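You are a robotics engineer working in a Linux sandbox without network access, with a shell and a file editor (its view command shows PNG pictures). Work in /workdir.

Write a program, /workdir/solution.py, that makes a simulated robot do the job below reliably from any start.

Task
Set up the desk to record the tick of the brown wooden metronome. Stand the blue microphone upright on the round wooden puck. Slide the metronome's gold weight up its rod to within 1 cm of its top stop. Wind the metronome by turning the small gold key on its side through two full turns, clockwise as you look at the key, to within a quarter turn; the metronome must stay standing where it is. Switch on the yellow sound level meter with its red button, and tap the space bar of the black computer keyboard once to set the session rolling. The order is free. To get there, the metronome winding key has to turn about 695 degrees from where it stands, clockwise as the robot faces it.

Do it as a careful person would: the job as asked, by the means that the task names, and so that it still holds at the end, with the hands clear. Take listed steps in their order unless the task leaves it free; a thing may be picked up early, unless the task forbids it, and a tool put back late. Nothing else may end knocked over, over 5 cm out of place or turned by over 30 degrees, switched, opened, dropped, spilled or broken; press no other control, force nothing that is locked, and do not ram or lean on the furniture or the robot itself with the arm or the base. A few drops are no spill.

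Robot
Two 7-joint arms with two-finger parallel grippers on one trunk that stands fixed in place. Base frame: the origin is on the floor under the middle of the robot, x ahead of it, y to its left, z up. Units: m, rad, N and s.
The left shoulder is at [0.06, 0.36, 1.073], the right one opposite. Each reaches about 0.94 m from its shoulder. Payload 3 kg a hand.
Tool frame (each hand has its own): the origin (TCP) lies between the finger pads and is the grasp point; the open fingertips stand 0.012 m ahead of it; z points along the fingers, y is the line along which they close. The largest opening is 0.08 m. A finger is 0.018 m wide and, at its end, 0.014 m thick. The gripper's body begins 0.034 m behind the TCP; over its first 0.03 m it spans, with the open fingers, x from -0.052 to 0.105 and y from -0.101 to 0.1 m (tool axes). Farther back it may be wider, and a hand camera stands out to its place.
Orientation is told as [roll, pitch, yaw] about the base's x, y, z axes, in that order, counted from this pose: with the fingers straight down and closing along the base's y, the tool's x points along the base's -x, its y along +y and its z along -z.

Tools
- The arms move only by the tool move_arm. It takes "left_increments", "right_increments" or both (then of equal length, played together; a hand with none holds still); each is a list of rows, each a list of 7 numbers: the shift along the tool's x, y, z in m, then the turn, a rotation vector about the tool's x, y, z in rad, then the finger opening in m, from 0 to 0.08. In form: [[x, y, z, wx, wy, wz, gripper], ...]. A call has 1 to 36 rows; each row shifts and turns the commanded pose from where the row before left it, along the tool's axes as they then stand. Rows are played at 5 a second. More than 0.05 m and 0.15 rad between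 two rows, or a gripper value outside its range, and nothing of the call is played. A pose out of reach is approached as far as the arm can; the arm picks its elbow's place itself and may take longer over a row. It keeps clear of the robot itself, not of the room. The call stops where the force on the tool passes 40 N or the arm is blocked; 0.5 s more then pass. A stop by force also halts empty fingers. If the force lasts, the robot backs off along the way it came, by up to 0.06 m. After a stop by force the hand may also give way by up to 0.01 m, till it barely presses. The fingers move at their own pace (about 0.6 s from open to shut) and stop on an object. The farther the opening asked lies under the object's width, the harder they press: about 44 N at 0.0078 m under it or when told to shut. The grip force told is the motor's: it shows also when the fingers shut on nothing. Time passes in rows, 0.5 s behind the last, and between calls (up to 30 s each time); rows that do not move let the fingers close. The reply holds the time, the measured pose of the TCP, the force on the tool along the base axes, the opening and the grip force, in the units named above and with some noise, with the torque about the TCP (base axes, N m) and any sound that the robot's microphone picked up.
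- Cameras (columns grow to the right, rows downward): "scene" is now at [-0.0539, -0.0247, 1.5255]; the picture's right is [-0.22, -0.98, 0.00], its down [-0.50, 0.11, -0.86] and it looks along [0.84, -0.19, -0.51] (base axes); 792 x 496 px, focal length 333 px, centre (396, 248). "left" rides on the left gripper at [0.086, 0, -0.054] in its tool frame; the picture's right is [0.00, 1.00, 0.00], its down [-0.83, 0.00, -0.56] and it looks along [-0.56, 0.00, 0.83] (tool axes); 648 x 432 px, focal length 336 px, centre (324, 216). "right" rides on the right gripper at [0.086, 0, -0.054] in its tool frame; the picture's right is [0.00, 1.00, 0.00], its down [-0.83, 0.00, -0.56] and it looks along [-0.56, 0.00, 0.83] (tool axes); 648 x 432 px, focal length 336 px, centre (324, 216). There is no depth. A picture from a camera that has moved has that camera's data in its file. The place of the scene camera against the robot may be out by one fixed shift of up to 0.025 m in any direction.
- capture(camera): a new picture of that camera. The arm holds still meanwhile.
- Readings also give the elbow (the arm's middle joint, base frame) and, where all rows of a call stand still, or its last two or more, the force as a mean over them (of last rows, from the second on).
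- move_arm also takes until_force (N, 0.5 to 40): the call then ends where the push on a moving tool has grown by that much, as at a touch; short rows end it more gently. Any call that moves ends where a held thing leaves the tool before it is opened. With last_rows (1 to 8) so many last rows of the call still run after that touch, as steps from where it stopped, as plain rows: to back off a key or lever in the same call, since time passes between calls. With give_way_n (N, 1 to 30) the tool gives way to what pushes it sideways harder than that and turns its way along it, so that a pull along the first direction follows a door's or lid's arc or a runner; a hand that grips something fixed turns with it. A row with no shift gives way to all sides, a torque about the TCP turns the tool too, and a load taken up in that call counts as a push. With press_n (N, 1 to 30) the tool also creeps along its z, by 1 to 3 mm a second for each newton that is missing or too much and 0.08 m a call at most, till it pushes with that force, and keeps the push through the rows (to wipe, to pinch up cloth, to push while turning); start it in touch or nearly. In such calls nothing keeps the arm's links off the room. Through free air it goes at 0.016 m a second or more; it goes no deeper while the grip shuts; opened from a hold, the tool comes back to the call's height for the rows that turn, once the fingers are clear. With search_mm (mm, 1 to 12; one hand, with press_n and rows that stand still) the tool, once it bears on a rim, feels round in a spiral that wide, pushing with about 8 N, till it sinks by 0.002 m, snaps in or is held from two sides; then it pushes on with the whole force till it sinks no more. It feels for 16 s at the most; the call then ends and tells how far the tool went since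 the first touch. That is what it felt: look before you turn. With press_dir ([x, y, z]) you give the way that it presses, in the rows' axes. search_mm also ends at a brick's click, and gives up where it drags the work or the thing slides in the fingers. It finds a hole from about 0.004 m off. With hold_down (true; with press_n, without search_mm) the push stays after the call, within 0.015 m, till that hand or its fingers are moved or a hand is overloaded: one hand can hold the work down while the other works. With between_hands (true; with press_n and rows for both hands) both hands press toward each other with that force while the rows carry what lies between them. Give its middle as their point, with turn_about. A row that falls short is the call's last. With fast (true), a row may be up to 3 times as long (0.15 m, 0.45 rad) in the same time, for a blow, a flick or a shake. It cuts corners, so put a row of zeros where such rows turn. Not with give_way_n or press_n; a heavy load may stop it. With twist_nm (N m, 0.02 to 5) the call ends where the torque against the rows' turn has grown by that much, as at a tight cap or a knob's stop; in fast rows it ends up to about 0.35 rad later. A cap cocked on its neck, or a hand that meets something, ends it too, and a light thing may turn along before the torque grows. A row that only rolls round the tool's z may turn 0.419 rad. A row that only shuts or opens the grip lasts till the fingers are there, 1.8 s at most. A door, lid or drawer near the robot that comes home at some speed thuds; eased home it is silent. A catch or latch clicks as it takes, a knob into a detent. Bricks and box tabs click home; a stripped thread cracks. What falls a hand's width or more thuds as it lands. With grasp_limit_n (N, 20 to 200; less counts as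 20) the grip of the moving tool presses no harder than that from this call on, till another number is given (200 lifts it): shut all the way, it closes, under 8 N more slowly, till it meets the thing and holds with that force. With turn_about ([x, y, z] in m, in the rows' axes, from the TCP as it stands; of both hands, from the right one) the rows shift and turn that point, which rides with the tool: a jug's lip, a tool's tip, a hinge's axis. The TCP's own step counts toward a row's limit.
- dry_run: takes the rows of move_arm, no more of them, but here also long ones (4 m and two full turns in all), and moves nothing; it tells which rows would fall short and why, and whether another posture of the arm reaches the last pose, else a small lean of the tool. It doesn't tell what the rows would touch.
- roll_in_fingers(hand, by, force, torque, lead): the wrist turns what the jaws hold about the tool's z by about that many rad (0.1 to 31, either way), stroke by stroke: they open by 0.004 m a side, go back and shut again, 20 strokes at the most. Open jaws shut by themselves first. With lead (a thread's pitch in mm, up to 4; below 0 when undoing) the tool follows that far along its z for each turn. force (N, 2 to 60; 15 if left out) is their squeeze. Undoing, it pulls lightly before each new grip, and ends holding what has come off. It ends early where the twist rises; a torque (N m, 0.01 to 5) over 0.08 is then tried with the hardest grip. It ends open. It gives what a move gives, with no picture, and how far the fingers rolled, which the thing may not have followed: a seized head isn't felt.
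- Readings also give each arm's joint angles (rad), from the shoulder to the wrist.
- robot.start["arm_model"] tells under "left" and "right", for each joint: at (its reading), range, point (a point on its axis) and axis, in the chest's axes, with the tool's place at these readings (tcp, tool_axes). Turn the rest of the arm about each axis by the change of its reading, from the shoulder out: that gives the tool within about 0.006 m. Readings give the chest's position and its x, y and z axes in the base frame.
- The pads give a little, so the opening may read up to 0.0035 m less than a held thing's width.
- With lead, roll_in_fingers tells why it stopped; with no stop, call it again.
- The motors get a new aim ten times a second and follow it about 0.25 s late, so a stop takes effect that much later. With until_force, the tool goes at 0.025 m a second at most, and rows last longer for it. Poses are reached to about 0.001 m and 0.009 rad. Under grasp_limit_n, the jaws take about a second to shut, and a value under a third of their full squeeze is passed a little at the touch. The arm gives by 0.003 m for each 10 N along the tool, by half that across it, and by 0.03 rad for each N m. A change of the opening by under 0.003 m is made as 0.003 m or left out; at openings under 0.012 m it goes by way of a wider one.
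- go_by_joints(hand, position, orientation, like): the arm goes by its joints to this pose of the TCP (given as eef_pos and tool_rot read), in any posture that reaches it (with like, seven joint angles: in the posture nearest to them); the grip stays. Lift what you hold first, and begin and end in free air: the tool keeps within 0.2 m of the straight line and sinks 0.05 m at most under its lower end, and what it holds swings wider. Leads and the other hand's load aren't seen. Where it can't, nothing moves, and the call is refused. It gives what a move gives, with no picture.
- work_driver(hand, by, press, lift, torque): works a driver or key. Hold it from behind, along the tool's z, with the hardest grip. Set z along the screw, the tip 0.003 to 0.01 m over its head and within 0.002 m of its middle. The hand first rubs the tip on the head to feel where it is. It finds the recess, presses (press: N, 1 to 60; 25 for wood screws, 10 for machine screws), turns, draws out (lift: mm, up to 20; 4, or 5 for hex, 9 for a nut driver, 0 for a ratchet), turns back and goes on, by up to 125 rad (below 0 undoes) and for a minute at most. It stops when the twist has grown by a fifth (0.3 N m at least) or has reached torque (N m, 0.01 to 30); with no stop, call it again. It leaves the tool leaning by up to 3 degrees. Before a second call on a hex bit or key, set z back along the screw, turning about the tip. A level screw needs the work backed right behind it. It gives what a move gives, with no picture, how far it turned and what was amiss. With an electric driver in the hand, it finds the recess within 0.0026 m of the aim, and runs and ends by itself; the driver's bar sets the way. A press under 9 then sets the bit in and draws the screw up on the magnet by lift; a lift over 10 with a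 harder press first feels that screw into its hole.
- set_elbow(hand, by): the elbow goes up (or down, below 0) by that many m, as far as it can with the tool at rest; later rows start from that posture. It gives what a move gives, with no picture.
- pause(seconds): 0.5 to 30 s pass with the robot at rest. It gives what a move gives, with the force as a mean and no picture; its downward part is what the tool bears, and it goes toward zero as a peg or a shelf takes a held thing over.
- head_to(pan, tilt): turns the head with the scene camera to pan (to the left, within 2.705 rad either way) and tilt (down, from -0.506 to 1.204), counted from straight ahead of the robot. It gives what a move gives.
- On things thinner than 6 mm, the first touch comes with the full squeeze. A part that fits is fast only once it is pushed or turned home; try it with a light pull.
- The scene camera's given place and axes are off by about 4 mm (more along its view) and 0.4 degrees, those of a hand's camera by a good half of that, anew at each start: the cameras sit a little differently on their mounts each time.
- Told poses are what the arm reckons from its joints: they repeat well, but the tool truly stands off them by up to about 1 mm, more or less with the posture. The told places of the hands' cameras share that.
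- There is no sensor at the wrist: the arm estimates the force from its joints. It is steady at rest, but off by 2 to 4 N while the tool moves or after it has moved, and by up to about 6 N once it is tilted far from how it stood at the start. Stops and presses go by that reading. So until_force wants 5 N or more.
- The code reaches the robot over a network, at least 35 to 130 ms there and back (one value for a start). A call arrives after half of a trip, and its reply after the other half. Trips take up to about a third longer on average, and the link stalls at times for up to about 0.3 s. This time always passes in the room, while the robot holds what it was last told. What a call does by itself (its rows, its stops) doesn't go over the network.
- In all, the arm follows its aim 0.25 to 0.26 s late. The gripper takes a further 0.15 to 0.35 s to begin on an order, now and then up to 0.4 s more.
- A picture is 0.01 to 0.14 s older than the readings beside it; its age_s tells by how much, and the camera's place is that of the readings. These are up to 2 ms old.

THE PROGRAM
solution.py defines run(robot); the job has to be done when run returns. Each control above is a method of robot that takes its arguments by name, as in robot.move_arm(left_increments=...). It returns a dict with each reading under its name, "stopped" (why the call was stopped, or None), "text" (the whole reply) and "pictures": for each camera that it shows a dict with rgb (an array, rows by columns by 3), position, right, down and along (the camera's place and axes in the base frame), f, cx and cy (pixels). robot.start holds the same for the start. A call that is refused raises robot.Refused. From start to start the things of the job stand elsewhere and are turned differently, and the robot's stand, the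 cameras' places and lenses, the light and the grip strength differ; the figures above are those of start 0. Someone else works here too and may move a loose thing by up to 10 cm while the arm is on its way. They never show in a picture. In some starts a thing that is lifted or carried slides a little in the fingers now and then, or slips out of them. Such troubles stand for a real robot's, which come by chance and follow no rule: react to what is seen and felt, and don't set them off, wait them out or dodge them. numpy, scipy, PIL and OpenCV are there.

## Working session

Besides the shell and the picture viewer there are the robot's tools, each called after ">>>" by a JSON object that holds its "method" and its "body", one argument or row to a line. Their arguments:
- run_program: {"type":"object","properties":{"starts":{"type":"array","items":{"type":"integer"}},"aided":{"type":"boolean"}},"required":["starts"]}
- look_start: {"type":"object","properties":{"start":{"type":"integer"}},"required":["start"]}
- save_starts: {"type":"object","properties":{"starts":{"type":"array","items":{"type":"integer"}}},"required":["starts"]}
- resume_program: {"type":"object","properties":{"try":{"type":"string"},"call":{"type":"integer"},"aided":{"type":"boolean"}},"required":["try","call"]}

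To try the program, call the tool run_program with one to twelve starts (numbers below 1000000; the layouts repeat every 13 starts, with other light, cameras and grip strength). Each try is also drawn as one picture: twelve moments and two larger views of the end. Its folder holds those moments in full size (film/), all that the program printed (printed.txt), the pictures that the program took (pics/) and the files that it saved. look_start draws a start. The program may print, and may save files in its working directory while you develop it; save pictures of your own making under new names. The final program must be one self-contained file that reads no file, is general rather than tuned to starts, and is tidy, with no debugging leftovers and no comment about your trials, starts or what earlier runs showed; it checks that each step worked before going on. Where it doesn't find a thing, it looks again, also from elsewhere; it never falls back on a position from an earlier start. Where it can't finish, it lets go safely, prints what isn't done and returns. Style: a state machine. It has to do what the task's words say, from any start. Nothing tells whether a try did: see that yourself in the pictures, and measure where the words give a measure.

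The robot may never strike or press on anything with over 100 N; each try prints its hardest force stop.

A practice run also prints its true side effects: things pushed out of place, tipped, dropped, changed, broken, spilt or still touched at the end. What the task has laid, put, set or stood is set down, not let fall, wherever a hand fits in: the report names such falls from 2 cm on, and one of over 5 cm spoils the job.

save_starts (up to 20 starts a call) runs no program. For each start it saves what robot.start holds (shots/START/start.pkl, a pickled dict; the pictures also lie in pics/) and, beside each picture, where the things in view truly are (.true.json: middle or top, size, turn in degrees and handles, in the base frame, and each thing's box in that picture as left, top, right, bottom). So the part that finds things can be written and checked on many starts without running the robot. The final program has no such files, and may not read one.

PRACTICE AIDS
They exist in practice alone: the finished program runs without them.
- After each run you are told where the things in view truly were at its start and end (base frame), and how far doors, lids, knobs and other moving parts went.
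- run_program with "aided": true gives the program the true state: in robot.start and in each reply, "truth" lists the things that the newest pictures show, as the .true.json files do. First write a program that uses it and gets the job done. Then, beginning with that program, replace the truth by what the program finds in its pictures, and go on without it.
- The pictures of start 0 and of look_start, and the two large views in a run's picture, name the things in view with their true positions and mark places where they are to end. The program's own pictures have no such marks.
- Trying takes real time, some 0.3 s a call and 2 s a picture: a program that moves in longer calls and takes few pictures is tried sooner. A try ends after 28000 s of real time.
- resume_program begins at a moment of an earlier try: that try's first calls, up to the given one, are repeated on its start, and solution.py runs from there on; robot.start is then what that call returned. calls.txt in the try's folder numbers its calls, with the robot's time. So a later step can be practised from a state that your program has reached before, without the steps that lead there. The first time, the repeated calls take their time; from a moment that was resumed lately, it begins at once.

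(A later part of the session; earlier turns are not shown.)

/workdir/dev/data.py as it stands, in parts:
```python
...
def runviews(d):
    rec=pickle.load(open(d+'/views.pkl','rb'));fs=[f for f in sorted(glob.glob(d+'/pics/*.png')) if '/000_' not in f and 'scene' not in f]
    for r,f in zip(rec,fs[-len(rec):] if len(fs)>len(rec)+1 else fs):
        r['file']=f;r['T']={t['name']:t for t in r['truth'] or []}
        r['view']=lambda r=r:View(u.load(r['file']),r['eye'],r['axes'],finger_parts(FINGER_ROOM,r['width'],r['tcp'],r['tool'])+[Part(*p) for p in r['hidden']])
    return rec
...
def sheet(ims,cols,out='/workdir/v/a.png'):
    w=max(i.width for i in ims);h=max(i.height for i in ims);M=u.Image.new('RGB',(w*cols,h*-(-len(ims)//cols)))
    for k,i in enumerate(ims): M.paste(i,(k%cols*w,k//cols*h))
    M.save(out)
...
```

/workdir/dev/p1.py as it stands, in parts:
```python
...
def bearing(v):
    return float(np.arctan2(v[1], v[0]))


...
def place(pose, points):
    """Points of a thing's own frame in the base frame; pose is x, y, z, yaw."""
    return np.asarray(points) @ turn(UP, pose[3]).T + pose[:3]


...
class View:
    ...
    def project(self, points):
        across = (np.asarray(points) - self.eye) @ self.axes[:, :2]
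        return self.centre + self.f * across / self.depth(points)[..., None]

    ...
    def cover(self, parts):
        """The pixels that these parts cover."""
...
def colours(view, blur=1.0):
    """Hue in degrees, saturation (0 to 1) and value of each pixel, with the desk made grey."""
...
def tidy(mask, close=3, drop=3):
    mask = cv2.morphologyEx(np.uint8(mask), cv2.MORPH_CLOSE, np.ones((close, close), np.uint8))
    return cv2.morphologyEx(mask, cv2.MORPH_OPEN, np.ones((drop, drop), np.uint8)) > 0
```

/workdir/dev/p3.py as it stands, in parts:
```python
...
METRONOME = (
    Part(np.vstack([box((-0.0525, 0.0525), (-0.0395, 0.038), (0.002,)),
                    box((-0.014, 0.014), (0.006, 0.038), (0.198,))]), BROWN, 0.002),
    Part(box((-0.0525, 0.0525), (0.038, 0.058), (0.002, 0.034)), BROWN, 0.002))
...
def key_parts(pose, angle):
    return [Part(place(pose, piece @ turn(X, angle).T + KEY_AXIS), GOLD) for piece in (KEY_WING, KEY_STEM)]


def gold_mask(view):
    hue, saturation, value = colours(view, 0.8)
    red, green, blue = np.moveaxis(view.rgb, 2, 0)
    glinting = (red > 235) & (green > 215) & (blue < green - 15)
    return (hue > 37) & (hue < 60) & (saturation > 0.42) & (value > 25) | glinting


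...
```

```bash
cd /workdir/dev; cat p4.py p5.py
```

```text
# --------------------------------------------------------------------- hands

class Setback(Exception):
    """A step did not go as planned."""


def need(condition, complaint):
    """The condition's value if it holds; else the step is set back."""
    if condition is None or condition is False or condition is np.False_:
        raise Setback(complaint)
    return condition


class Hand:
    """One arm with its gripper and camera. It remembers the stations in free air
    by which it left home, so that it can always return the same way."""

    def __init__(self, robot, side, home, lookouts):
        self.robot, self.side = robot, side
        self.home, self.lookouts = np.array(home), lookouts
        self.opening = WIDE
        self.stations = []
        self.note(robot.start)
        self.usual_joints = list(robot.start[side + "_joint angles"])
        picture = robot.start["pictures"][side]
        camera_axes = np.column_stack([picture[k] for k in ("right", "down", "along")])
        self.told_mount = self.axes.T @ (picture["position"] - self.tcp), self.axes.T @ camera_axes
        self.mount, self.mount_share = self.told_mount, 0.4
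        self.calibrate(picture)

    def note(self, reply):
        self.tcp = np.array(reply[self.side + "_eef_pos"])
        self.axes = Rotation.from_euler("xyz", reply[self.side + "_tool_rot"]).as_matrix() @ DOWN
        self.width = reply[self.side + "_gripper_width"]
        return reply

    def calibrate(self, picture):
        if self.mount_share < 0.78 and self.width > WIDE - 0.002:
            mount, share = measure_mount(picture, *self.told_mount, self.width)
            if share > self.mount_share:
                self.mount, self.mount_share = mount, share

    def look(self, hidden=()):
        picture = self.robot.capture(camera=self.side)["pictures"][self.side]
        self.calibrate(picture)
        fingers = finger_parts(FINGER_ROOM, self.width, self.tcp, self.axes)
        return View(picture, self.tcp + self.axes @ self.mount[0], self.axes @ self.mount[1], [*fingers, *hidden])

    def rows(self, poses, step, swing=0.14):
        """Rows that take the tool in straight lines through these poses."""
        tcp, axes, rows = self.tcp, self.axes, []
        for position, target in poses:
            shift, twist = position - tcp, Rotation.from_matrix(axes.T @ target).as_rotvec()
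            count = int(max(np.linalg.norm(shift) / step, np.linalg.norm(twist) / swing)) + 1
            for k in range(count):
                now = axes @ Rotation.from_rotvec(twist * k / count).as_matrix()
                rows.append([*(now.T @ shift / count).tolist(), *(twist / count).tolist(), self.opening])
            tcp, axes = position, target
        return rows

    def still(self, count):
        return [[0.0] * 6 + [self.opening]] * count

    def play(self, rows, **options):
        for start in range(0, len(rows), 36):
            reply = self.note(self.robot.move_arm(**{self.side + "_increments": rows[start:start + 36]}, **options))
            if reply["stopped"]:
                break
        return reply

    def arrived(self, position, axes):
        return bool(np.linalg.norm(self.tcp - position) < 0.005
                    and Rotation.from_matrix(self.axes.T @ axes).magnitude() < 0.04)

    def follow(self, poses, step=0.04, swing=0.14, **options):
        reply = self.play(self.rows(poses, step, swing) + self.still(2), **options)
        need(not reply["stopped"], f"the {self.side} hand was stopped: {reply['stopped']}")
        if not self.arrived(*poses[-1]):
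            self.play(self.rows(poses[-1:], 0.01, 0.05) + self.still(2), **options)
        need(self.arrived(*poses[-1]), f"the {self.side} hand does not reach {np.round(poses[-1][0], 3)}")

    def go(self, position, axes=None, **options):
        self.follow([(position, self.axes if axes is None else axes)], **options)

    def travel(self, *poses, **options):
        """Go on through stations in free air."""
        for pose in poses:
            self.go(*pose, **options)
            self.stations.append(pose)

    def swing(self, position, axes, joints):
        """Go by the joints into the posture nearest to the given one."""
        with warnings.catch_warnings():
            warnings.simplefilter("ignore")
            angles = Rotation.from_matrix(axes @ DOWN.T).as_euler("xyz")
        self.note(self.robot.go_by_joints(hand=self.side, position=position.tolist(),
                                          orientation=angles.tolist(), like=list(joints)))
        need(self.arrived(position, axes), f"the {self.side} arm did not change its posture")

    def grip(self, opening, **options):
        self.opening = opening
        self.play(self.still(4), **options)

    def press(self, depth, force):
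        """Push down by up to depth until the force is met, and lift off at once.
        Tells whether something clicked."""
        down = self.rows([(self.tcp - depth * UP, self.axes)], 0.002)
        lift = [[*(self.axes.T @ UP * 0.012).tolist(), 0.0, 0.0, 0.0, self.opening]] * 2
        return "click" in self.play(down + lift, until_force=force, last_rows=2)["text"]

    def retreat(self):
        """Return home by the stations."""
        if self.stations:
            self.go(self.stations[-1][0], step=0.02)
        self.opening = WIDE
        self.follow([*self.stations[::-1], (self.home, DOWN)])
        self.stations = []

    def search(self, finder, name):
        """Look from one lookout after another until the finder finds its thing."""
        for lookout in self.lookouts:
            self.go(np.array(lookout), DOWN)
            found = finder(self.look())
            if found is not None:
                return found
        raise Setback(f"the {name} is nowhere to be seen")


def leaning(direction, lean, camera_side):
    """Tool axes with the fingers leaning from straight down toward a direction; the
    camera is on that side of the hand (+1) or on the other (-1)."""
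    toward = heading(direction)
    return frame(toward * np.sin(lean) - UP * np.cos(lean), camera_side * toward)


# ----------------------------------------------------------------------- job

RIGHT_HOME, LEFT_HOME = (0.52, -0.27, 1.14), (0.55, 0.32, 1.13)
RIGHT_LOOKOUTS = ((0.58, -0.17, 1.15), (0.52, -0.27, 1.17), (0.66, -0.1, 1.12), (0.6, -0.5, 1.17))
LEFT_LOOKOUTS = ((0.6, 0.22, 1.13), (0.52, 0.35, 1.15), (0.66, 0.06, 1.13), (0.66, 0.42, 1.13))
LEFT_SHOULDER = np.array([0.06, 0.36, 1.073])

BUTTON_FORCES = (7.0, 15.0, 28.0)
LIT = 1.15
WEIGHT_OPENING, KEY_OPENING = 0.034, 0.012
WINDING, LAST_ROLL = np.radians(705), np.radians(140)
LEVEL_HAND_JOINTS = (-0.85, 1.0, 0.7, 2.5, 2.75, 1.55, -0.6)
MIC_GRIP_HEIGHT = MIC_HEIGHT - 0.021
CARRY_HEIGHT = PUCK_HEIGHT + 0.015


def lean_to_reach(points):
    """The least lean of the left hand that keeps its wrist within reach of these points."""
    for lean in np.radians(np.arange(10, 46, 2)):
        sine, cosine = np.sin(lean), np.cos(lean)
        if all(np.hypot(span(p, LEFT_SHOULDER) - 0.207 * sine - 0.088 * cosine,
                        p[2] - LEFT_SHOULDER[2] + 0.207 * cosine - 0.088 * sine) < 0.685 for p in points):
            break
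    return lean


def left_axes(point, lean):
    return leaning(bearing(point - LEFT_SHOULDER), lean, -1)


def way_round(keyboard, start, end):
    """The corners by which a microphone gets from start to end without passing over the keyboard."""
    def inside(point, margin):
        local = turn(UP, -keyboard[3]) @ (point - keyboard[:3])
        return all(low - margin < v < high + margin for v, (low, high) in zip(local, KEYBOARD_EXTENT))

    if not any(inside(point, MIC_RADIUS) for point in np.linspace(start, end, 40)):
        return []
    (_, far), sides = KEYBOARD_EXTENT
    corners = place(keyboard, box((far + 0.04,), np.add(sides, (-0.04, 0.04)), (0,)))
    return [min(corners, key=lambda corner: span(corner, start))]


class Job:
    """The state machine. Each state is a method that does one step, checks it and
    names the next state of its task, or None when the task is done."""

    TASKS = (("switching on the level meter", "approach_meter", 3),
             ("raising the metronome's weight", "approach_weight", 3),
             ("winding the metronome", "approach_key", 3),
             ("standing the microphone on the puck", "approach_microphone", 6),
             ("tapping the space bar", "approach_space_bar", 3))

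    def __init__(self, robot):
        self.robot = robot
        self.right = Hand(robot, "right", RIGHT_HOME, RIGHT_LOOKOUTS)
        self.left = Hand(robot, "left", LEFT_HOME, LEFT_LOOKOUTS)
        self.meter = self.metronome = self.puck = self.keyboard = self.mic = None
        self.button_forces = list(BUTTON_FORCES)
        self.swing = self.height = self.lean = self.roll = 0.0
        self.wound, self.wing = 0.0, None
        self.level_station = None
        self.holding_mic = self.tapped = False

    def run(self):
        undone = [name for name, first, attempts in self.TASKS
                  if not any(self.attempt(name, first) for _ in range(attempts))]
        self.clear_hands()
        print("Not done: " + "; ".join(undone) if undone else "The desk is set up.")

    def attempt(self, name, state):
        if not self.clear_hands():
            return False
        try:
            while state:
                state = getattr(self, state)()
        except (Setback, self.robot.Refused) as trouble:
            print(f"Setback in {name}: {trouble}")
            return False
        return True

    def clear_hands(self):
        """Let go of what is held and bring both hands home."""
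        try:
            if self.holding_mic:
                self.put_microphone_down()
            if self.level_station is not None:
                self.leave_key()
            elif 0 < self.right.width < WEIGHT_OPENING and self.right.opening == 0 and self.right.width > 0.01:
                self.right.grip(WEIGHT_OPENING)
            for hand in (self.left, self.right):
                if hand.stations or not hand.arrived(hand.home, DOWN):
                    hand.retreat()
        except (Setback, self.robot.Refused) as trouble:
            print(f"The hands are not clear: {trouble}")
            return False
        return True

    # The level meter: the near edge of the shut, leaning fingertips presses the button.

    def meter_pose(self, offset):
        axes = leaning(0.0, np.radians(30), 1)
        return self.meter[:3] + offset - axes @ [-0.009, 0, 0.012], axes

    def look_at_meter(self):
        """From close above, place the meter anew; tells whether its display is lit."""
        for _ in range(3):
            self.right.opening = WIDE
            self.right.go(*self.meter_pose([-0.02, 0, 0.09]))
            view = self.right.look()
            expected, self.meter = self.meter, need(find_meter(view), "the meter is out of sight")
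            if span(expected, self.meter) < 0.015:
                return display_glow(view, self.meter) > LIT
        raise Setback("the meter does not stay in its place")

    def approach_meter(self):
        self.meter = self.right.search(find_meter, "level meter")
        self.right.travel((self.right.home, turn(UP, 1.6) @ DOWN), self.meter_pose([-0.12, 0, 0.26]))
        self.right.travel(self.meter_pose([-0.02, 0, 0.09]))
        return None if self.look_at_meter() else "press_button"

    def press_button(self):
        need(bool(self.button_forces), "the red button does not give")
        self.right.opening = 0.0
        self.right.go(*self.meter_pose([0, 0, 0.014]), step=0.012)
        self.right.press(0.024, self.button_forces.pop(0))
        return None if self.look_at_meter() else "press_button"

    # The weight: pinched from the front and lifted along its rod.

    def weight_pose(self, ahead, height):
        point = turn(Y, self.swing) @ (height * UP) + ROD_PIVOT + [0, ahead, 0.004]
        return place(self.metronome, point), turn(UP, self.metronome[3]) @ frame([0, -1, -0.25], UP)

    def look_at_weight(self):
        """Place the metronome and its weight anew; tells whether the weight is up."""
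        self.metronome, self.swing, self.height = need(find_weight(self.right.look(), self.metronome),
                                                       "the weight is out of sight")
        return self.height > WEIGHT_TOP_STOP - 0.007

    def approach_weight(self):
        pose = self.metronome = self.right.search(find_metronome, "metronome")
        self.right.opening, self.swing = WEIGHT_OPENING, 0.0
        self.right.travel((place(pose, [-0.08, 0.17, 0.33]), leaning(pose[3] - np.pi / 2, np.radians(45), 1)),
                          self.weight_pose(0.10, 0.115))
        if self.look_at_weight():
            return None
        self.right.travel(self.weight_pose(0.055, self.height))
        self.look_at_weight()
        return "raise_weight"

    def raise_weight(self):
        hand = self.right
        hand.go(*self.weight_pose(0.007, self.height), step=0.008, until_force=10)
        hand.grip(0.0, grasp_limit_n=20)
        need(0.012 < hand.width < 0.024, "the fingers missed the weight")
        hand.go(*self.weight_pose(0.007, WEIGHT_TOP_STOP - 0.003), step=0.004)
        hand.grip(WEIGHT_OPENING)
        hand.go(*self.weight_pose(0.055, WEIGHT_TOP_STOP - 0.01), step=0.012)
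        need(self.look_at_weight(), "the weight is not at the top")

    # The key: the level hand takes its wing, rolls, lets go and rolls back, stroke by stroke.

    def key_pose(self, back, roll):
        axes = turn(UP, self.metronome[3]) @ turn(X, roll) @ frame(X, UP)
        return place(self.metronome, KEY_AXIS - back * X), axes

    def roll_to(self, back, roll, **options):
        rolls = np.linspace(self.roll, roll, int(abs(roll - self.roll) / 2) + 2)[1:]
        self.roll = roll
        self.right.follow([self.key_pose(back, r) for r in rolls], **options)

    def approach_key(self):
        hand = self.right
        self.metronome = hand.search(find_metronome, "metronome")
        hand.opening, self.roll = KEY_OPENING, 0.0
        hand.travel((np.array([0.42, -0.33, 0.98]), DOWN))
        position, axes = self.key_pose(0.19, 0.0)
        hand.swing(position + 0.06 * UP, axes, LEVEL_HAND_JOINTS)
        self.level_station = hand.tcp, axes
        hand.go(self.key_pose(0.14, 0.0)[0] + 0.03 * UP)
        self.metronome, _ = need(find_key([hand.look()], self.metronome), "the key is out of sight")
        hand.go(*self.key_pose(0.125, 0.0), step=0.01, until_force=15)
        return "measure_key"

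    def measure_key(self):
        views = []
        for roll in np.radians([35, -45]):
            self.roll_to(0.122, roll)
            views.append(self.right.look())
        self.metronome, wing = need(find_key(views, self.metronome), "the key is out of sight")
        if self.wing is not None:
            self.wound += wrap(wing - self.wing, np.pi)
        self.wing = wing
        return "turn_key" if self.wound < WINDING - np.radians(25) else None

    def turn_key(self):
        hand = self.right
        first = wrap(self.wing - np.pi / 2 + np.radians(25), np.pi) - np.radians(25)
        stroke = min(LAST_ROLL - first, WINDING - self.wound)
        self.roll_to(0.108, first)
        hand.go(*self.key_pose(0.085, first), step=0.006, until_force=10)
        hand.grip(0.0)
        need(0.002 < hand.width < 0.006, "the fingers missed the key")
        try:
            self.roll_to(0.085, first + stroke)
        finally:
            rolled = Rotation.from_matrix(self.key_pose(0, first + stroke / 2)[1].T @ hand.axes).as_rotvec()[2]
            self.wound += stroke / 2 + rolled
            self.wing += stroke / 2 + rolled
            self.roll = first + stroke / 2 + rolled
        need(hand.width > 0.002, "the key slipped from the fingers")
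        hand.grip(KEY_OPENING)
        hand.go(*self.key_pose(0.122, self.roll), step=0.012)
        return "measure_key"

    def leave_key(self):
        hand = self.right
        if hand.opening != KEY_OPENING:
            hand.grip(KEY_OPENING)
        hand.go(self.key_pose(0.13, 0.0)[0], step=0.012)
        hand.go(*self.key_pose(0.14, 0.0))
        hand.go(*self.level_station)
        hand.swing(*hand.stations[-1], hand.usual_joints)
        self.level_station = None

    # The microphone: taken by its head, carried low and set down by touch.

    def grasp_pose(self, back, up):
        grip = self.mic.foot + MIC_GRIP_HEIGHT * UP
        self.lean = lean_to_reach([grip, self.puck + (MIC_GRIP_HEIGHT + 0.015) * UP])
        axes = left_axes(grip, self.lean)
        return grip - back * axes[:, 2] + up * UP, axes

    def approach_microphone(self):
        hand = self.left
        self.keyboard = hand.search(find_keyboard, "keyboard")
        self.puck = hand.search(find_puck, "puck")
        if self.microphone_on_puck():
            return None
        self.mic = hand.search(find_microphone, "microphone")
        if self.mic.axis[2] < 0.5:
            return "approach_lying_microphone"
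        hand.travel(self.grasp_pose(0.09, 0.06))
        return "aim_at_microphone"

    def aim_at_microphone(self):
        hand = self.left
        for _ in range(4):
            expected, self.mic = self.mic, need(find_microphone(hand.look()), "the microphone is out of sight")
            need(self.mic.axis[2] > 0.5, "the microphone has fallen over")
            if span(expected.foot, self.mic.foot) > 0.012:
                hand.travel(self.grasp_pose(0.09, 0.06))
            elif hand.tcp[2] > self.grasp_pose(0.045, 0.03)[0][2]:
                hand.travel(self.grasp_pose(0.045, 0.015))
            else:
                return "grasp_microphone"
        raise Setback("the microphone does not stay in its place")

    def grasp_microphone(self):
        hand = self.left
        hand.go(*self.grasp_pose(0.0, 0.0), step=0.008, until_force=10)
        seen = need(find_microphone(hand.look()), "the microphone is not between the fingers")
        need(span(seen.foot, hand.tcp) < 0.008, "the microphone is not between the fingers")
        hand.grip(0.0)
        self.holding_mic = True
        self.mic = standing(hand.tcp[:2])
        self.move_microphone([self.mic.foot + CARRY_HEIGHT * UP])
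        return "carry_microphone"

    def move_microphone(self, feet, step=0.012):
        """Take the held microphone upright through these places of its foot, and see how it then sits."""
        hand = self.left
        foot, axis = hand.axes.T @ (self.mic.foot - hand.tcp), hand.axes.T @ self.mic.axis
        upright = turn(unit(np.cross(self.mic.axis, UP) + 1e-9), np.arccos(min(self.mic.axis[2], 1.0))) @ hand.axes
        poses = []
        for target in feet:
            axes = turn(UP, bearing(target - LEFT_SHOULDER) - bearing(upright[:, 1]) + np.pi / 2) @ upright
            poses.append((target - axes @ foot, axes))
        try:
            hand.follow(poses, step)
        finally:
            self.holding_mic = bool(hand.width > MIC_RADIUS)
            self.mic = Microphone(hand.tcp + hand.axes @ foot, hand.axes @ axis)
        need(self.holding_mic, "the microphone slipped from the fingers")
        self.mic = need(find_held_microphone(hand.look(), self.mic, hand.tcp, hand.axes),
                        "the microphone does not sit well in the fingers")

    def carry_microphone(self):
        level = DESK + CARRY_HEIGHT
        corners = [np.append(corner[:2], level) for corner in way_round(self.keyboard, self.mic.foot, self.puck)]
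        for corner in corners:
            self.move_microphone([corner])
        away = (self.mic.foot - self.puck) * [1, 1, 0]
        if np.linalg.norm(away) > 0.11:
            self.move_microphone([np.append((self.puck + 0.1 * unit(away))[:2], level)])
        return "centre_microphone"

    def centre_microphone(self):
        for _ in range(5):
            if self.mic.foot[2] < DESK + CARRY_HEIGHT - 0.005:
                self.move_microphone([np.append(self.mic.foot[:2], DESK + CARRY_HEIGHT)])
            puck = find_puck(self.left.look(mic_parts(self.mic)))
            self.puck = need(find_puck(self.right.look()) if puck is None else puck, "the puck is out of sight")
            if span(self.puck, self.mic.foot) < 0.008 and self.mic.axis[2] > np.cos(0.06):
                return "set_microphone"
            self.move_microphone([np.append(self.puck[:2], DESK + CARRY_HEIGHT)])
        raise Setback("the microphone does not come to hang over the puck")

    def put_microphone_down(self):
        """Lower the microphone until it touches what is under it, let go and back off."""
        hand = self.left
        before = hand.tcp
        hand.play(hand.rows([(before - (self.mic.foot[2] - DESK + 0.012) * UP, hand.axes)], 0.002), until_force=6)
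        self.mic = self.mic._replace(foot=self.mic.foot + hand.tcp - before)
        hand.grip(WIDE)
        self.holding_mic = False
        hand.go(hand.tcp - 0.05 * hand.axes[:, 2], step=0.012)
        hand.stations = [(hand.tcp - 0.04 * hand.axes[:, 2] + 0.08 * UP, hand.axes)]

    def set_microphone(self):
        self.put_microphone_down()
        self.left.retreat()
        self.puck = self.left.search(find_puck, "puck")
        need(self.microphone_on_puck(), "the microphone does not stand on the puck")

    def microphone_on_puck(self):
        if self.mic is None or span(self.mic.foot, self.puck) > PUCK_RADIUS:
            return False
        mic = confirm_microphone(self.left.look(), standing(self.mic.foot[:2], self.puck[2]))
        return mic is not None and span(mic.foot, self.puck) < PUCK_RADIUS - MIC_RADIUS

    def approach_lying_microphone(self):
        raise Setback("the microphone lies on the desk")

    # The space bar: the far edge of the shut fingertips comes down on its middle.

    def bar_pose(self, back, height):
        return place(self.keyboard, [-0.006 - back, 0, 0.012 + height]), turn(UP, self.keyboard[3]) @ DOWN

    def approach_space_bar(self):
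        hand = self.left
        self.keyboard = hand.search(find_keyboard, "keyboard")
        hand.travel(self.bar_pose(0.0, 0.25), self.bar_pose(-0.02, 0.13))
        expected, self.keyboard = self.keyboard, need(find_keyboard(hand.look()), "the keyboard is out of sight")
        need(span(expected, self.keyboard) < 0.008, "the keyboard is not where it was")
        return "tap_space_bar"

    def tap_space_bar(self):
        hand = self.left
        need(not self.tapped, "the space bar gave no click, and a second tap might undo the first")
        hand.opening = 0.0
        hand.go(*self.bar_pose(0.0, 0.012), step=0.015)
        self.tapped = True
        need(hand.press(0.022, 7.0), "the space bar gave no click")


def run(robot):
    Job(robot).run()
```

```bash
cd /workdir/dev; cat tail.py data.py show.sh mont.py; ls ../runs
```

```text
# ---- dev logging
import pickle as _pk, time as _tm
DBG={};_L=[None];_REC=[];_ST=['']
np.set_printoptions(precision=4,suppress=True,linewidth=220)
def _log(*a): print(*a,file=_L[0],flush=True)
_T={};FALLBACK=False
def _flat(n,r): return np.r_[r[0],r[1:]] if n in('find_key','find_weight') else np.r_[r.foot+r.axis*.0755,r.axis] if 'microphone' in n else np.array(r)
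def _true(n,a):
    if not _T: return None
    g=lambda k,f='centre':np.array(_T[k][f],float)
    try:
        if n in('find_metronome','find_key','find_weight'):
            ax=g('metronome winding key','axis');M=np.r_[g('metronome winding key','pivot')+0.06*ax-[0,0,.03],bearing(ax)]
            if n=='find_metronome': return M
            if n=='find_key': return M,np.radians(_T['metronome winding key']['now'])
            return M,-np.radians(_T['metronome rod']['now']),_T['metronome weight']['now']+WEIGHT_TOP_STOP-.075
        if n=='find_meter': return np.r_[g('level meter power button','handles')[0],0]
        if n=='find_keyboard': return np.r_[g('space bar','handles')[0],-0.016]
        if n=='find_puck': return g('record rest puck')+[0,0,.01]
        if 'microphone' in n and _T['ribbon microphone']['tilt']<8: return Microphone(g('ribbon microphone')-[0,0,.0755],UP)
    except KeyError: pass
def _wrapf(name):
    f=globals()[name]
    def g(*a):
        DBG.clear();t=_tm.process_time();r=f(*a)
        _log('   FIND',name,r,{k:np.round(v,3).tolist() for k,v in DBG.items()},round(_tm.process_time()-t,1))
        t=_true(name,a)
        if t is not None:
            e=None if r is None else (_flat(name,r)-_flat(name,t))*1e3
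            if e is not None and name=='find_key': e[-1]=wrap(e[-1]/1e3,np.pi)*1e3
            bad=e is None or np.abs(e[:3]).max()>(3 if name in('find_key','find_weight') else 9) or (name=='find_key' and abs(e[-1])>200) or (name=='find_weight' and abs(e[-1])>3)
            _log('   ERR',name,None if e is None else e.round(1),'BAD' if bad else '')
            if bad and FALLBACK: r=t
        _REC[-1]['finds'].append((name,[tuple(x) if isinstance(x,tuple) else x for x in a[1:]],tuple(r) if isinstance(r,tuple) else r));_pk.dump(_REC,open('views.pkl','wb'));return r
    globals()[name]=g
for _n in [n for n in list(globals()) if n.startswith(('find_','confirm_')) or n=='display_glow']: _wrapf(_n)
_note=Hand.note;_look=Hand.look
def _n2(s,r):
    h=s.side
    _log(' t',r['t'],h,r[h+'_eef_pos'],r[h+'_tool_rot'],'F',r[h+'_force'],'w',r[h+'_gripper_width'],'q',np.round(r[h+'_joint angles'],2).tolist(),r['stopped'] or '',[x for x in r['text'].split('\n') if not x.startswith(('left_','right_','t:','chest','head')) and 'allow a turn' not in x] if r['t'] else '')
    return _note(s,r)
def _l2(s,hidden=()):
    cap=s.robot.capture;box_={}
    class P:
        def capture(_,**k): box_['r']=cap(**k);return box_['r']
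    rb=s.robot;s.robot=P()
    try: v=_look(s,hidden)
    finally: s.robot=rb
    tr=box_['r'].get('truth');_T.update({x['name']:x for x in tr or []})
    _REC.append(dict(side=s.side,state=_ST[0],eye=v.eye,axes=v.axes,f=v.f,tcp=s.tcp,tool=s.axes,width=s.width,hidden=[tuple(p) for p in hidden],truth=tr,finds=[]))
    _log('  LOOK',len(_REC)-1,s.side,round(s.mount_share,2),[(x['name'][-10:],x['centre'],x.get('now',x.get('tilt'))) for x in tr or [] if any(k in x['name'] for k in (('weight','winding','power') if s.side=='right' else ('ribbon','puck','space')))])
    return v
Hand.note=_n2;Hand.look=_l2
def _wraps(name):
    f=getattr(Job,name)
    def g(s):
        _ST[0]=name;_log('STATE',name,'wound',round(np.degrees(s.wound),1))
        try: return f(s)
        except Exception as e: _log('   !!',repr(e));raise
    setattr(Job,name,g)
for _n in [n for n in vars(Job) if n.startswith(('approach_','press_','raise_','measure_','turn_','aim_','grasp_m','carry_','centre_','set_','tap_','leave_','clear_','lift_','right_'))]: _wraps(_n)
_run=run
def run(robot):
    _L[0]=open('log.txt','w');_run(robot)
import sys;sys.path.insert(0,'/workdir/dev')
import pickle,json,glob,os,u,numpy as np
exec(''.join(open(f).read() for f in sorted(glob.glob('/workdir/dev/p[0-9].py'))))
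DBG={}
CA=frame([-0.5624,0,0.8269],[0,1,0]);CAMP=np.array([0.0855,0,-0.0538])
def toolof(pic):
    R=np.c_[pic['right'],pic['down'],pic['along']]@CA.T
    return pic['position']-R@CAMP,R
MC='/workdir/dev/mounts.pkl';MOUNT=pickle.load(open(MC,'rb')) if os.path.exists(MC) else {}
def mount(s,h,d=None):
    if (s,h) not in MOUNT:
        pic=u.load((d or f'/workdir/shots/{s}/pics')+f'/000_{h}.png');MOUNT[s,h]=measure_mount(pic,CAMP,CA,0.0799)
        pickle.dump(MOUNT,open(MC,'wb'))
    return MOUNT[s,h]
def view(f,s,w=0.08,cal=True):
    pic=u.load(f);h='left' if 'left' in f else 'right'
    m=mount(s,h,None if os.path.exists(f'/workdir/shots/{s}') else os.path.dirname(f))[0];t,R=toolof(pic)
    return View(pic,t+R@m[0],R@m[1],finger_parts(FINGER_ROOM,w,t,R))
def runviews(d):
    rec=pickle.load(open(d+'/views.pkl','rb'));fs=[f for f in sorted(glob.glob(d+'/pics/*.png')) if '/000_' not in f and 'scene' not in f]
    for r,f in zip(rec,fs[-len(rec):] if len(fs)>len(rec)+1 else fs):
        r['file']=f;r['T']={t['name']:t for t in r['truth'] or []}
        r['view']=lambda r=r:View(u.load(r['file']),r['eye'],r['axes'],finger_parts(FINGER_ROOM,r['width'],r['tcp'],r['tool'])+[Part(*p) for p in r['hidden']])
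    return rec
def shot(s,h,cal=True): return view(f'/workdir/shots/{s}/pics/000_{h}.png',s,cal=cal)
def truth(s):
    T={}
    for k in (s%13,s%13+13,s%13+26):
      for f in glob.glob(f'/workdir/shots/{k}/pics/*.true.json'):
        for t in json.load(open(f))['things']: T[t['name']]=t
    T['M']=np.array(T['metronome winding key']['pivot'])+[0.06,0,-0.03];T['M']=np.r_[T['M'],0]
    return T
def draw(v,parts,k=2,crop=None):
    im=cv2.resize(np.uint8(255*(v.rgb/255)**.8),None,fx=k,fy=k,interpolation=cv2.INTER_CUBIC)
    if parts:
        o=Outline(v,parts,2);px=o.pixels(parts)
        for p,h in zip(px,o.hits(parts)): cv2.circle(im,tuple(np.int32((p+.5)*k)),1,(0,255,0) if h else (255,0,255),-1)
        if crop and len(px):
            a=np.maximum(np.int32((px.min(0)-crop)*k),0);b=np.int32((px.max(0)+crop)*k);im=im[a[1]:b[1],a[0]:b[0]]
    return u.Image.fromarray(im)
def sheet(ims,cols,out='/workdir/v/a.png'):
    w=max(i.width for i in ims);h=max(i.height for i in ims);M=u.Image.new('RGB',(w*cols,h*-(-len(ims)//cols)))
    for k,i in enumerate(ims): M.paste(i,(k%cols*w,k//cols*h))
    M.save(out)
def rect(v,x0,x1,y0,y1,z,k,grid=0.01,lab=0.02):
    xs=np.arange(x1,x0,-1e-3/k);ys=np.arange(y1,y0,-1e-3/k);G=np.stack(np.broadcast_arrays(xs[:,None],ys[None],z),-1)
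    im=u.Image.fromarray(np.uint8(255*(v.read(v.project(G))/255).clip(0,1)**.7));d=u.ImageDraw.Draw(im)
    if grid:
      for x in np.arange(np.ceil(x0/grid),x1/grid)*grid:
        for y in np.arange(np.ceil(y0/grid),y1/grid)*grid:
            a,b=(y1-y)*1e3*k,(x1-x)*1e3*k;d.point([(a,b),(a+1,b),(a,b+1),(a+1,b+1)],fill=(0,255,255))
      for x in np.arange(np.ceil(x0/lab),x1/lab)*lab: d.text((0,(x1-x)*1e3*k-5),f'{x:.2f}',fill=(0,255,255))
      for y in np.arange(np.ceil(y0/lab),y1/lab)*lab: d.text(((y1-y)*1e3*k-10,0),f'{y:.2f}',fill=(0,255,255))
    return im
#!/bin/sh
# show.sh RUNDIR from-pattern count
grep -A$3 -m1 "$2" /workdir/runs/$1/log.txt | sed -E "s/np.float64//g; s/([0-9]\.[0-9]{3})[0-9]+/\1/g" | cut -c1-${4:-200}
import sys
from PIL import Image, ImageDraw
out=sys.argv[1];cols=int(sys.argv[2]);sc=float(sys.argv[3]);fs=sys.argv[4:]
w,h=int(648*sc),int(432*sc)
M=Image.new('RGB',(w*cols,h*((len(fs)+cols-1)//cols)))
for i,f in enumerate(fs):
    im=Image.open(f).convert('RGB').resize((w,h),Image.LANCZOS);ImageDraw.Draw(im).text((2,2),f[-34:],fill=(255,0,255))
    M.paste(im,((i%cols)*w,(i//cols)*h))
M.save(out)
002_start0
003_start0
004_start0
005_start1
006_start10
006_start11
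006_start2
006_start3
006_start4
006_start5
006_start6
006_start7
006_start8
006_start9
008_start0
009_start1
009_start15
009_start24
009_start32
009_start7
009_start8
```

```bash
cd /workdir/dev; cat t10.py t7.py t12.py u.py kin.py; ls ../runs/009_start1 ../runs/009_start1/pics | head -60; nproc
```

```text
from data import *
R='/workdir/runs/'
def D(): 
    r={k:np.round(v,2).tolist() for k,v in DBG.items()};DBG.clear();return r
M=np.array([0.70,-0.33,0.76,0]);G=M+[.003,-.003,0,.02]
for r,n,w in (('003_start0','018',.08),('003_start0','020',.036),('004_start0','019',.034)): print(n,find_weight(view(R+f'{r}/pics/{n}_right.png',0,w),G),D())
for L in ([('003_start0','030',.025)],[('003_start0','032',.012)],[('003_start0','032',.012),('004_start0','026',.011)],[('004_start0','042',.012)]):
    r=find_key([view(R+f'{r}/pics/{n}_right.png',0,w) for r,n,w in L],G);print(L,r and (r[0],np.degrees(r[1])),D())
for s in range(2,12):
    T=truth(s);v=view(R+f'006_start{s}/pics/004_left.png',s);m=find_microphone(v);d=D();k=find_keyboard(v)
    print(s,m and ((m.foot-T['ribbon microphone']['centre'])[:2]*1e3).round(1),m and m.axis,d,None if k is None else ((k-np.r_[T['space bar']['handles'][0],0])*[1e3,1e3,1e3,57.3]).round(1),D())
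for n in ('033','035'): print(find_microphone(view(R+f'006_start9/pics/{n}_left.png',9)),D())
for s in range(0,33,2):
    k=find_keyboard(shot(s,'left'));print(s,None if k is None else ((k-np.r_[truth(s)['space bar']['handles'][0],0])*[1e3,1e3,1e3,57.3]).round(1),D())
from data import *
import time
def err(p,t): return 'None' if p is None else ((p-t)*[1e3,1e3,1e3,57.3][:len(p)]).round(1)
for s in range(33):
    T=truth(s);v=shot(s,'right');t0=time.time()
    a=err(find_metronome(v),T['M']);t1=time.time()
    b=err(find_meter(v),np.r_[T['level meter power button']['handles'][0],0]);t2=time.time()
    c=err(find_puck(v),np.array(T['record rest puck']['centre'])+[0,0,.01]);d=dict(DBG);t3=time.time()
    print(s,v.eye.round(2),a,b,c,round(d['score'],2),round(d['share'],2),np.diff([t0,t1,t2,t3]).round(1))
from data import *
ims=[]
for s,name,k in ((24,'find_metronome',0),(32,'find_metronome',0),(7,'find_metronome',0),(1,'find_key',1),(15,'find_key',1),(8,'find_key',3),(1,'find_microphone',0),(1,'find_microphone',1),(1,'find_puck',3)):
    rs=[r for r in runviews(f'/workdir/runs/009_start{s}') if any(f[0]==name for f in r['finds'])];r=rs[min(k,len(rs)-1)]
    ims.append(u.Image.open(r['file']).resize((518,346)));print(r['file'])
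sheet(ims,3)
import numpy as np, json, cv2, pickle, glob
from PIL import Image, ImageDraw
np.set_printoptions(precision=4,suppress=True,linewidth=200)
def load(f):
    d=json.load(open(f[:-4]+'.json'));d={k:(np.array(v) if isinstance(v,list) else v) for k,v in d.items()}
    d['rgb']=np.array(Image.open(f).convert('RGB'));return d
def proj(p,P):
    d=np.array(P,float)-p['position'];z=d@p['along']
    return np.stack([p['cx']+p['f']*(d@p['right'])/z,p['cy']+p['f']*(d@p['down'])/z],-1)
def ray(p,uv):
    return p['along']+(uv[0]-p['cx'])/p['f']*p['right']+(uv[1]-p['cy'])/p['f']*p['down']
def hit(p,uv,ax,val):
    r=ray(p,uv);return p['position']+r*(val-p['position'][ax])/r[ax]
def tri(obs):
    A=np.zeros((3,3));b=np.zeros(3)
    for p,uv in obs:
        r=ray(p,uv);r/=np.linalg.norm(r);M=np.eye(3)-np.outer(r,r);A+=M;b+=M@p['position']
    return np.linalg.solve(A,b)
def zoom(f,box,k,grid=20):
    im=Image.open(f).convert('RGB').crop(box);im=im.resize((im.width*k,im.height*k),Image.BICUBIC)
    im=im.point(lambda v:255*(v/255)**0.75);d=ImageDraw.Draw(im)
    for x in range(-(-box[0]//grid)*grid,box[2],grid):
        for y in range(-(-box[1]//grid)*grid,box[3],grid):
            X,Y=(x-box[0])*k,(y-box[1])*k;d.line([X-2,Y,X+2,Y],fill=(0,255,255));d.line([X,Y-2,X,Y+2],fill=(0,255,255))
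        d.text(((x-box[0])*k,0),str(x),fill=(0,255,255))
    for y in range(-(-box[1]//grid)*grid,box[3],grid): d.text((0,(y-box[1])*k),str(y),fill=(0,255,255))
    return im
def side(ims,out):
    M=Image.new('RGB',(sum(i.width for i in ims),max(i.height for i in ims)));x=0
    for i in ims: M.paste(i,(x,0));x+=i.width
    M.save(out)
import numpy as np, pickle
from scipy.spatial.transform import Rotation as Rot
from scipy.optimize import least_squares
st=pickle.load(open('/workdir/shots/0/start.pkl','rb'))
CH=np.array([0,0,1.073])
def fk(hand,q):
    m=st['arm_model'][hand]
    R=np.eye(3);t=np.zeros(3);pts=[]
    for i in range(7):
        p=np.array(m['point'][i]);a=np.array(m['axis'][i]);a/=np.linalg.norm(a)
        pts.append(R@p+t+CH)
        Ri=Rot.from_rotvec(a*(q[i]-m['at'][i])).as_matrix()
        t=R@(p-Ri@p)+t;R=R@Ri
    return R@np.array(m['tcp'])+t+CH, R@np.array(m['tool_axes']).T,pts
def frame(z,x):
    z=np.array(z,float);z/=np.linalg.norm(z);x=np.array(x,float);x-=z*(x@z);x/=np.linalg.norm(x)
    return np.c_[x,np.cross(z,x),z]
def ik(hand,p,R,q0=None,w=0.003):
    m=st['arm_model'][hand];rg=np.array(m['range'])
    q0=np.array(m['at'] if q0 is None else q0)
    def f(q):
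        a,B,_=fk(hand,q)
        return np.r_[a-p,0.3*Rot.from_matrix(B@R.T).as_rotvec(),w*(q-q0)]
    r=least_squares(f,np.clip(q0,rg[:,0]+1e-3,rg[:,1]-1e-3),bounds=(rg[:,0],rg[:,1]))
    return r.x,np.linalg.norm(r.fun[:6])
if __name__=='__main__':
    np.set_printoptions(precision=2,suppress=True,linewidth=200)
    rng=np.random.default_rng(0)
    def show(n,hand,p,R):
        print(n)
        for k in range(6):
            rg=np.array(st['arm_model'][hand]['range'])
            q,e=ik(hand,np.array(p),R,None if k==0 else rng.uniform(rg[:,0],rg[:,1])*0.6)
            if e<0.003: _,_,P=fk(hand,q);print('  ',k,q,round(e,4),'elbow',P[3],'wrist',P[4])
    for p in [(0.57,-0.28,0.79),(0.62,-0.33,0.79),(0.67,-0.28,0.79)]:
        show(f'key right {p}','right',p,frame([1,0,0],[0,0,1]))
    for p in [(0.65,-0.23,0.9),(0.75,-0.23,0.9),(0.7,-0.28,0.9)]:
        for h in ['left','right']:
            show(f'weight {h} {p}',h,p,frame([0,-1,-0.25],[0,0,1]))
../runs/009_start1:
calls.txt
film
film.png
log.txt
pics
printed.txt
solution.py
views.pkl

../runs/009_start1/pics:
000_left.json
000_left.png
000_right.json
000_right.png
000_scene.json
000_scene.png
005_right.json
005_right.png
011_right.json
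011_right.png
017_right.json
017_right.png
022_right.json
022_right.png
031_right.json
031_right.png
040_right.json
040_right.png
049_right.json
049_right.png
056_right.json
056_right.png
062_right.json
062_right.png
065_right.json
065_right.png
068_right.json
068_right.png
079_right.json
079_right.png
081_right.json
081_right.png
092_right.json
092_right.png
094_right.json
094_right.png
104_right.json
104_right.png
106_right.json
106_right.png
116_right.json
116_right.png
118_right.json
118_right.png
128_left.json
128_left.png
130_left.json
130_left.png
132_left.json
2
```

```bash
cd /workdir/dev; cat > t13.py <<'E'
from data import *
ims=[]
for d in ['008_start0','009_start1','009_start7','009_start8','009_start15','009_start24','009_start32']:
    rec=runviews('/workdir/runs/'+d)
    for r in rec:
        if any(f[0]=='find_metronome' for f in r['finds']):
            v=r['view']();hue,sat,val=colours(v)
            brown = tidy((hue > 2) & (hue < 32) & (sat > 0.2) & (val > 18), 3, 5)
            im=np.uint8(255*(v.rgb/255)**.7);g=gold_mask(v)
            im2=im.copy();im2[brown]=(255,0,0);im2[g]=(0,255,0)
            T=r['T'];ax=np.array(T['metronome winding key']['axis']);M=np.r_[np.array(T['metronome winding key']['pivot'])+0.06*ax-[0,0,.03],bearing(ax)]
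            px=v.project(place(M,METRONOME[0].corners));a=np.int32(px.min(0)-25).clip(0);b=np.int32(px.max(0)+25)
            print(d,r['file'][-14:],r['tcp'].round(2),a,b)
            ims.append(u.Image.fromarray(np.hstack([im[a[1]:b[1],a[0]:b[0]],im2[a[1]:b[1],a[0]:b[0]]])))
            break
sheet(ims,3)
E
python3 t13.py
```

```text
008_start0 /022_right.png [ 0.58 -0.17  1.15] [130  99] [267 286]
009_start1 /022_right.png [ 0.58 -0.17  1.15] [195 134] [305 321]
009_start7 /022_right.png [ 0.58 -0.17  1.15] [179  59] [300 240]
009_start8 /022_right.png [ 0.58 -0.17  1.15] [176  62] [299 244]
009_start15 /022_right.png [ 0.58 -0.17  1.15] [194 134] [303 318]
009_start24 /022_right.png [ 0.58 -0.17  1.15] [135 100] [270 285]
009_start32 /022_right.png [ 0.58 -0.17  1.15] [172  62] [296 244]
```

View /workdir/v/a.png

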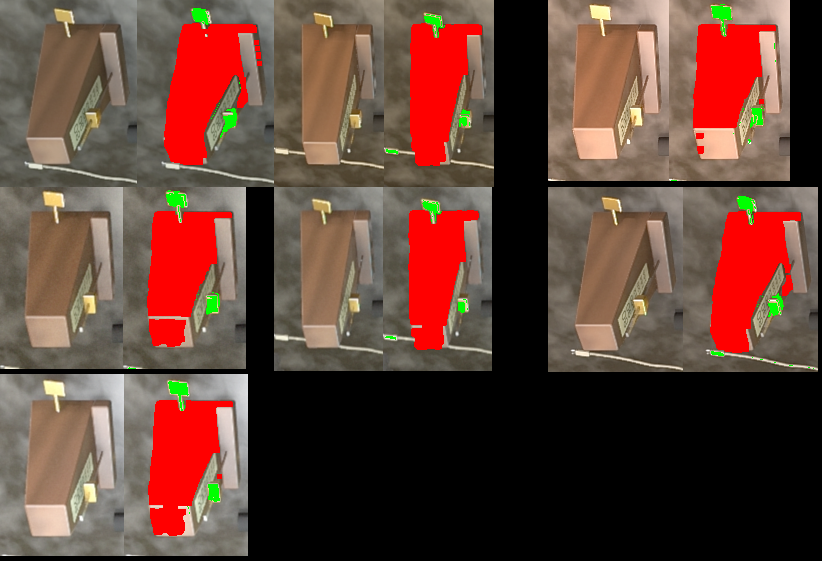

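```bash
cd /workdir/dev; cat > t14.py <<'E'
from data import *
def trueM(T):
    ax=np.array(T['metronome winding key']['axis']);return np.r_[np.array(T['metronome winding key']['pivot'])+0.06*ax-[0,0,.03],bearing(ax)]
if __name__=='__main__':
  ims=[]
  for d in ['008_start0','009_start1','009_start7','009_start8','009_start15','009_start32']:
    rec=runviews('/workdir/runs/'+d)
    rs=[r for r in rec if r['state'] in('measure_key','approach_key') and r['tcp'][2]<0.9]
    for r in rs[:7]:
        v=r['view']();T=r['T'];M=trueM(T);a=np.radians(T['metronome winding key']['now'])
        c=np.int32(v.project(place(M,[-0.07,0,0.03])))
        im=np.uint8(255*(v.rgb/255)**.7)
        hue,sat,val=colours(v,0.8);k=ndimage.binary_erosion(v.cover(key_parts(M,a)[:1]),iterations=2)&v.free
        b=ndimage.binary_dilation(v.cover(key_parts(M,a)),iterations=12)&~ndimage.binary_dilation(v.cover(key_parts(M,a)),iterations=5)&v.free
        print(d,r['file'][-13:-10],round(np.degrees(a)%180),[np.percentile(x[k],[20,50,80]).round(2).tolist() for x in(hue,sat,val)],'|',[np.percentile(x[b],[20,50,80]).round(2).tolist() for x in(hue,sat,val)])
        ims.append(u.Image.fromarray(im).crop((c[0]-80,c[1]-70,c[0]+80,c[1]+70)))
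  sheet(ims,7)
E
python3 t14.py | sed -E 's/([0-9]\.[0-9]{2})[0-9]+/\1/g; s/([0-9]{2,3})\.[0-9]+/\1/g'
```

```text
008_start0 047 25 [[36, 38, 42], [0.29, 0.62, 0.64], [97, 108, 144]] | [[21, 22, 229], [0.05, 0.41, 0.43], [57, 66, 72]]
008_start0 051 25 [[36, 37, 40], [0.45, 0.62, 0.63], [106, 117, 140]] | [[18, 19, 24], [0.12, 0.37, 0.39], [54, 65, 72]]
008_start0 053 25 [[35, 38, 41], [0.49, 0.58, 0.71], [65, 95, 140]] | [[20, 21, 23], [0.29, 0.38, 0.4], [46, 56, 61]]
008_start0 064 49 [[36, 37, 39], [0.45, 0.63, 0.66], [78, 98, 117]] | [[18, 20, 222], [0.08, 0.38, 0.41], [46, 60, 66]]
008_start0 066 49 [[35, 36, 38], [0.61, 0.74, 0.79], [52, 77, 105]] | [[20, 21, 23], [0.33, 0.38, 0.4], [39, 47, 52]]
008_start0 077 48 [[36, 37, 40], [0.45, 0.65, 0.66], [85, 94, 115]] | [[18, 20, 220], [0.07, 0.38, 0.4], [47, 58, 66]]
008_start0 079 48 [[35, 36, 38], [0.62, 0.74, 0.82], [48, 72, 100]] | [[20, 21, 23], [0.35, 0.38, 0.41], [38, 46, 51]]
009_start1 062 25 [[35, 36, 39], [0.21, 0.66, 0.72], [68, 94, 120]] | [[21, 22, 26], [0.03, 0.45, 0.47], [43, 54, 65]]
009_start1 065 25 [[36, 37, 40], [0.44, 0.68, 0.7], [84, 98, 118]] | [[19, 21, 25], [0.16, 0.37, 0.41], [47, 62, 73]]
009_start1 068 25 [[34, 37, 42], [0.52, 0.64, 0.76], [58, 83, 131]] | [[21, 22, 24], [0.35, 0.41, 0.44], [42, 55, 62]]
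009_start1 079 50 [[35, 36, 41], [0.5, 0.7, 0.74], [80, 90, 107]] | [[19, 20, 23], [0.07, 0.38, 0.42], [48, 57, 68]]
009_start1 081 50 [[35, 37, 39], [0.54, 0.71, 0.79], [61, 93, 117]] | [[21, 22, 24], [0.36, 0.4, 0.42], [47, 61, 68]]
009_start1 092 49 [[36, 36, 40], [0.48, 0.71, 0.74], [81, 88, 103]] | [[18, 20, 23], [0.07, 0.38, 0.41], [48, 56, 67]]
009_start1 094 49 [[33, 37, 38], [0.63, 0.76, 0.89], [44, 75, 98]] | [[21, 22, 24], [0.37, 0.4, 0.43], [45, 58, 64]]
009_start7 046 25 [[36, 38, 47], [0.24, 0.63, 0.66], [87, 124, 146]] | [[21, 22, 233], [0.04, 0.43, 0.44], [68, 78, 86]]
009_start7 050 25 [[36, 38, 46], [0.43, 0.62, 0.64], [116, 141, 160]] | [[19, 20, 24], [0.29, 0.38, 0.41], [67, 81, 95]]
009_start7 052 25 [[35, 38, 46], [0.49, 0.61, 0.75], [78, 113, 155]] | [[21, 22, 23], [0.36, 0.39, 0.41], [61, 72, 80]]
009_start7 063 49 [[36, 37, 47], [0.43, 0.65, 0.68], [113, 126, 147]] | [[19, 20, 22], [0.1, 0.38, 0.41], [68, 82, 94]]
009_start7 065 49 [[30, 35, 38], [0.68, 0.72, 0.86], [51, 74, 107]] | [[20, 21, 22], [0.36, 0.39, 0.42], [58, 69, 74]]
009_start7 076 50 [[36, 37, 47], [0.41, 0.65, 0.68], [92, 126, 145]] | [[19, 20, 23], [0.06, 0.38, 0.41], [70, 85, 95]]
009_start7 078 50 [[31, 36, 37], [0.68, 0.76, 0.84], [52, 72, 99]] | [[20, 22, 23], [0.36, 0.39, 0.41], [58, 70, 76]]
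009_start8 047 25 [[36, 37, 41], [0.26, 0.63, 0.66], [104, 111, 147]] | [[20, 22, 227], [0.05, 0.41, 0.44], [63, 72, 78]]
009_start8 051 25 [[36, 37, 41], [0.41, 0.63, 0.65], [110, 123, 149]] | [[18, 20, 24], [0.08, 0.37, 0.41], [60, 72, 81]]
009_start8 053 25 [[35, 38, 42], [0.5, 0.58, 0.72], [90, 107, 156]] | [[19, 21, 23], [0.26, 0.36, 0.39], [55, 65, 74]]
009_start8 064 50 [[35, 36, 41], [0.47, 0.65, 0.68], [95, 105, 129]] | [[18, 20, 212], [0.07, 0.39, 0.42], [56, 67, 75]]
009_start8 066 50 [[34, 36, 38], [0.63, 0.74, 0.81], [61, 85, 113]] | [[19, 21, 23], [0.32, 0.37, 0.4], [55, 66, 72]]
009_start8 077 48 [[35, 36, 40], [0.44, 0.66, 0.69], [91, 99, 121]] | [[18, 20, 216], [0.07, 0.39, 0.43], [54, 64, 71]]
009_start8 079 48 [[35, 36, 38], [0.61, 0.73, 0.81], [63, 88, 115]] | [[19, 21, 23], [0.33, 0.37, 0.39], [56, 67, 72]]
009_start15 055 25 [[34, 36, 38], [0.26, 0.61, 0.66], [96, 110, 155]] | [[18, 20, 223], [0.03, 0.41, 0.43], [50, 67, 78]]
009_start15 059 25 [[35, 36, 40], [0.38, 0.63, 0.66], [101, 110, 143]] | [[18, 19, 22], [0.3, 0.35, 0.37], [54, 73, 82]]
009_start15 061 25 [[34, 37, 41], [0.47, 0.57, 0.71], [83, 104, 165]] | [[19, 20, 21], [0.32, 0.36, 0.37], [54, 67, 74]]
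009_start15 072 48 [[35, 36, 40], [0.41, 0.66, 0.69], [94, 101, 138]] | [[17, 19, 22], [0.09, 0.35, 0.37], [57, 67, 81]]
009_start15 074 48 [[35, 36, 37], [0.56, 0.7, 0.76], [77, 104, 131]] | [[19, 20, 22], [0.32, 0.35, 0.37], [53, 69, 75]]
009_start15 085 48 [[35, 35, 41], [0.38, 0.66, 0.69], [102, 107, 146]] | [[17, 18, 21], [0.14, 0.34, 0.36], [62, 74, 88]]
009_start15 087 48 [[36, 37, 38], [0.49, 0.58, 0.69], [99, 117, 142]] | [[19, 20, 22], [0.33, 0.36, 0.38], [51, 65, 72]]
009_start32 047 25 [[37, 38, 41], [0.27, 0.59, 0.62], [157, 164, 189]] | [[19, 20, 230], [0.05, 0.36, 0.4], [95, 108, 118]]
009_start32 051 25 [[38, 39, 43], [0.39, 0.59, 0.6], [141, 157, 178]] | [[19, 20, 24], [0.1, 0.35, 0.37], [76, 90, 100]]
009_start32 053 25 [[35, 37, 41], [0.42, 0.55, 0.65], [108, 129, 175]] | [[19, 20, 22], [0.28, 0.35, 0.37], [65, 79, 87]]
009_start32 064 50 [[36, 38, 42], [0.39, 0.62, 0.65], [117, 126, 144]] | [[18, 20, 222], [0.07, 0.36, 0.38], [70, 85, 93]]
009_start32 066 50 [[36, 38, 39], [0.56, 0.66, 0.7], [85, 123, 151]] | [[19, 20, 22], [0.24, 0.34, 0.36], [68, 81, 88]]
009_start32 077 49 [[36, 38, 42], [0.36, 0.62, 0.64], [126, 135, 151]] | [[19, 20, 219], [0.07, 0.36, 0.38], [75, 92, 100]]
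009_start32 079 49 [[36, 37, 39], [0.58, 0.67, 0.7], [89, 113, 140]] | [[19, 20, 22], [0.2, 0.35, 0.37], [66, 78, 84]]
```

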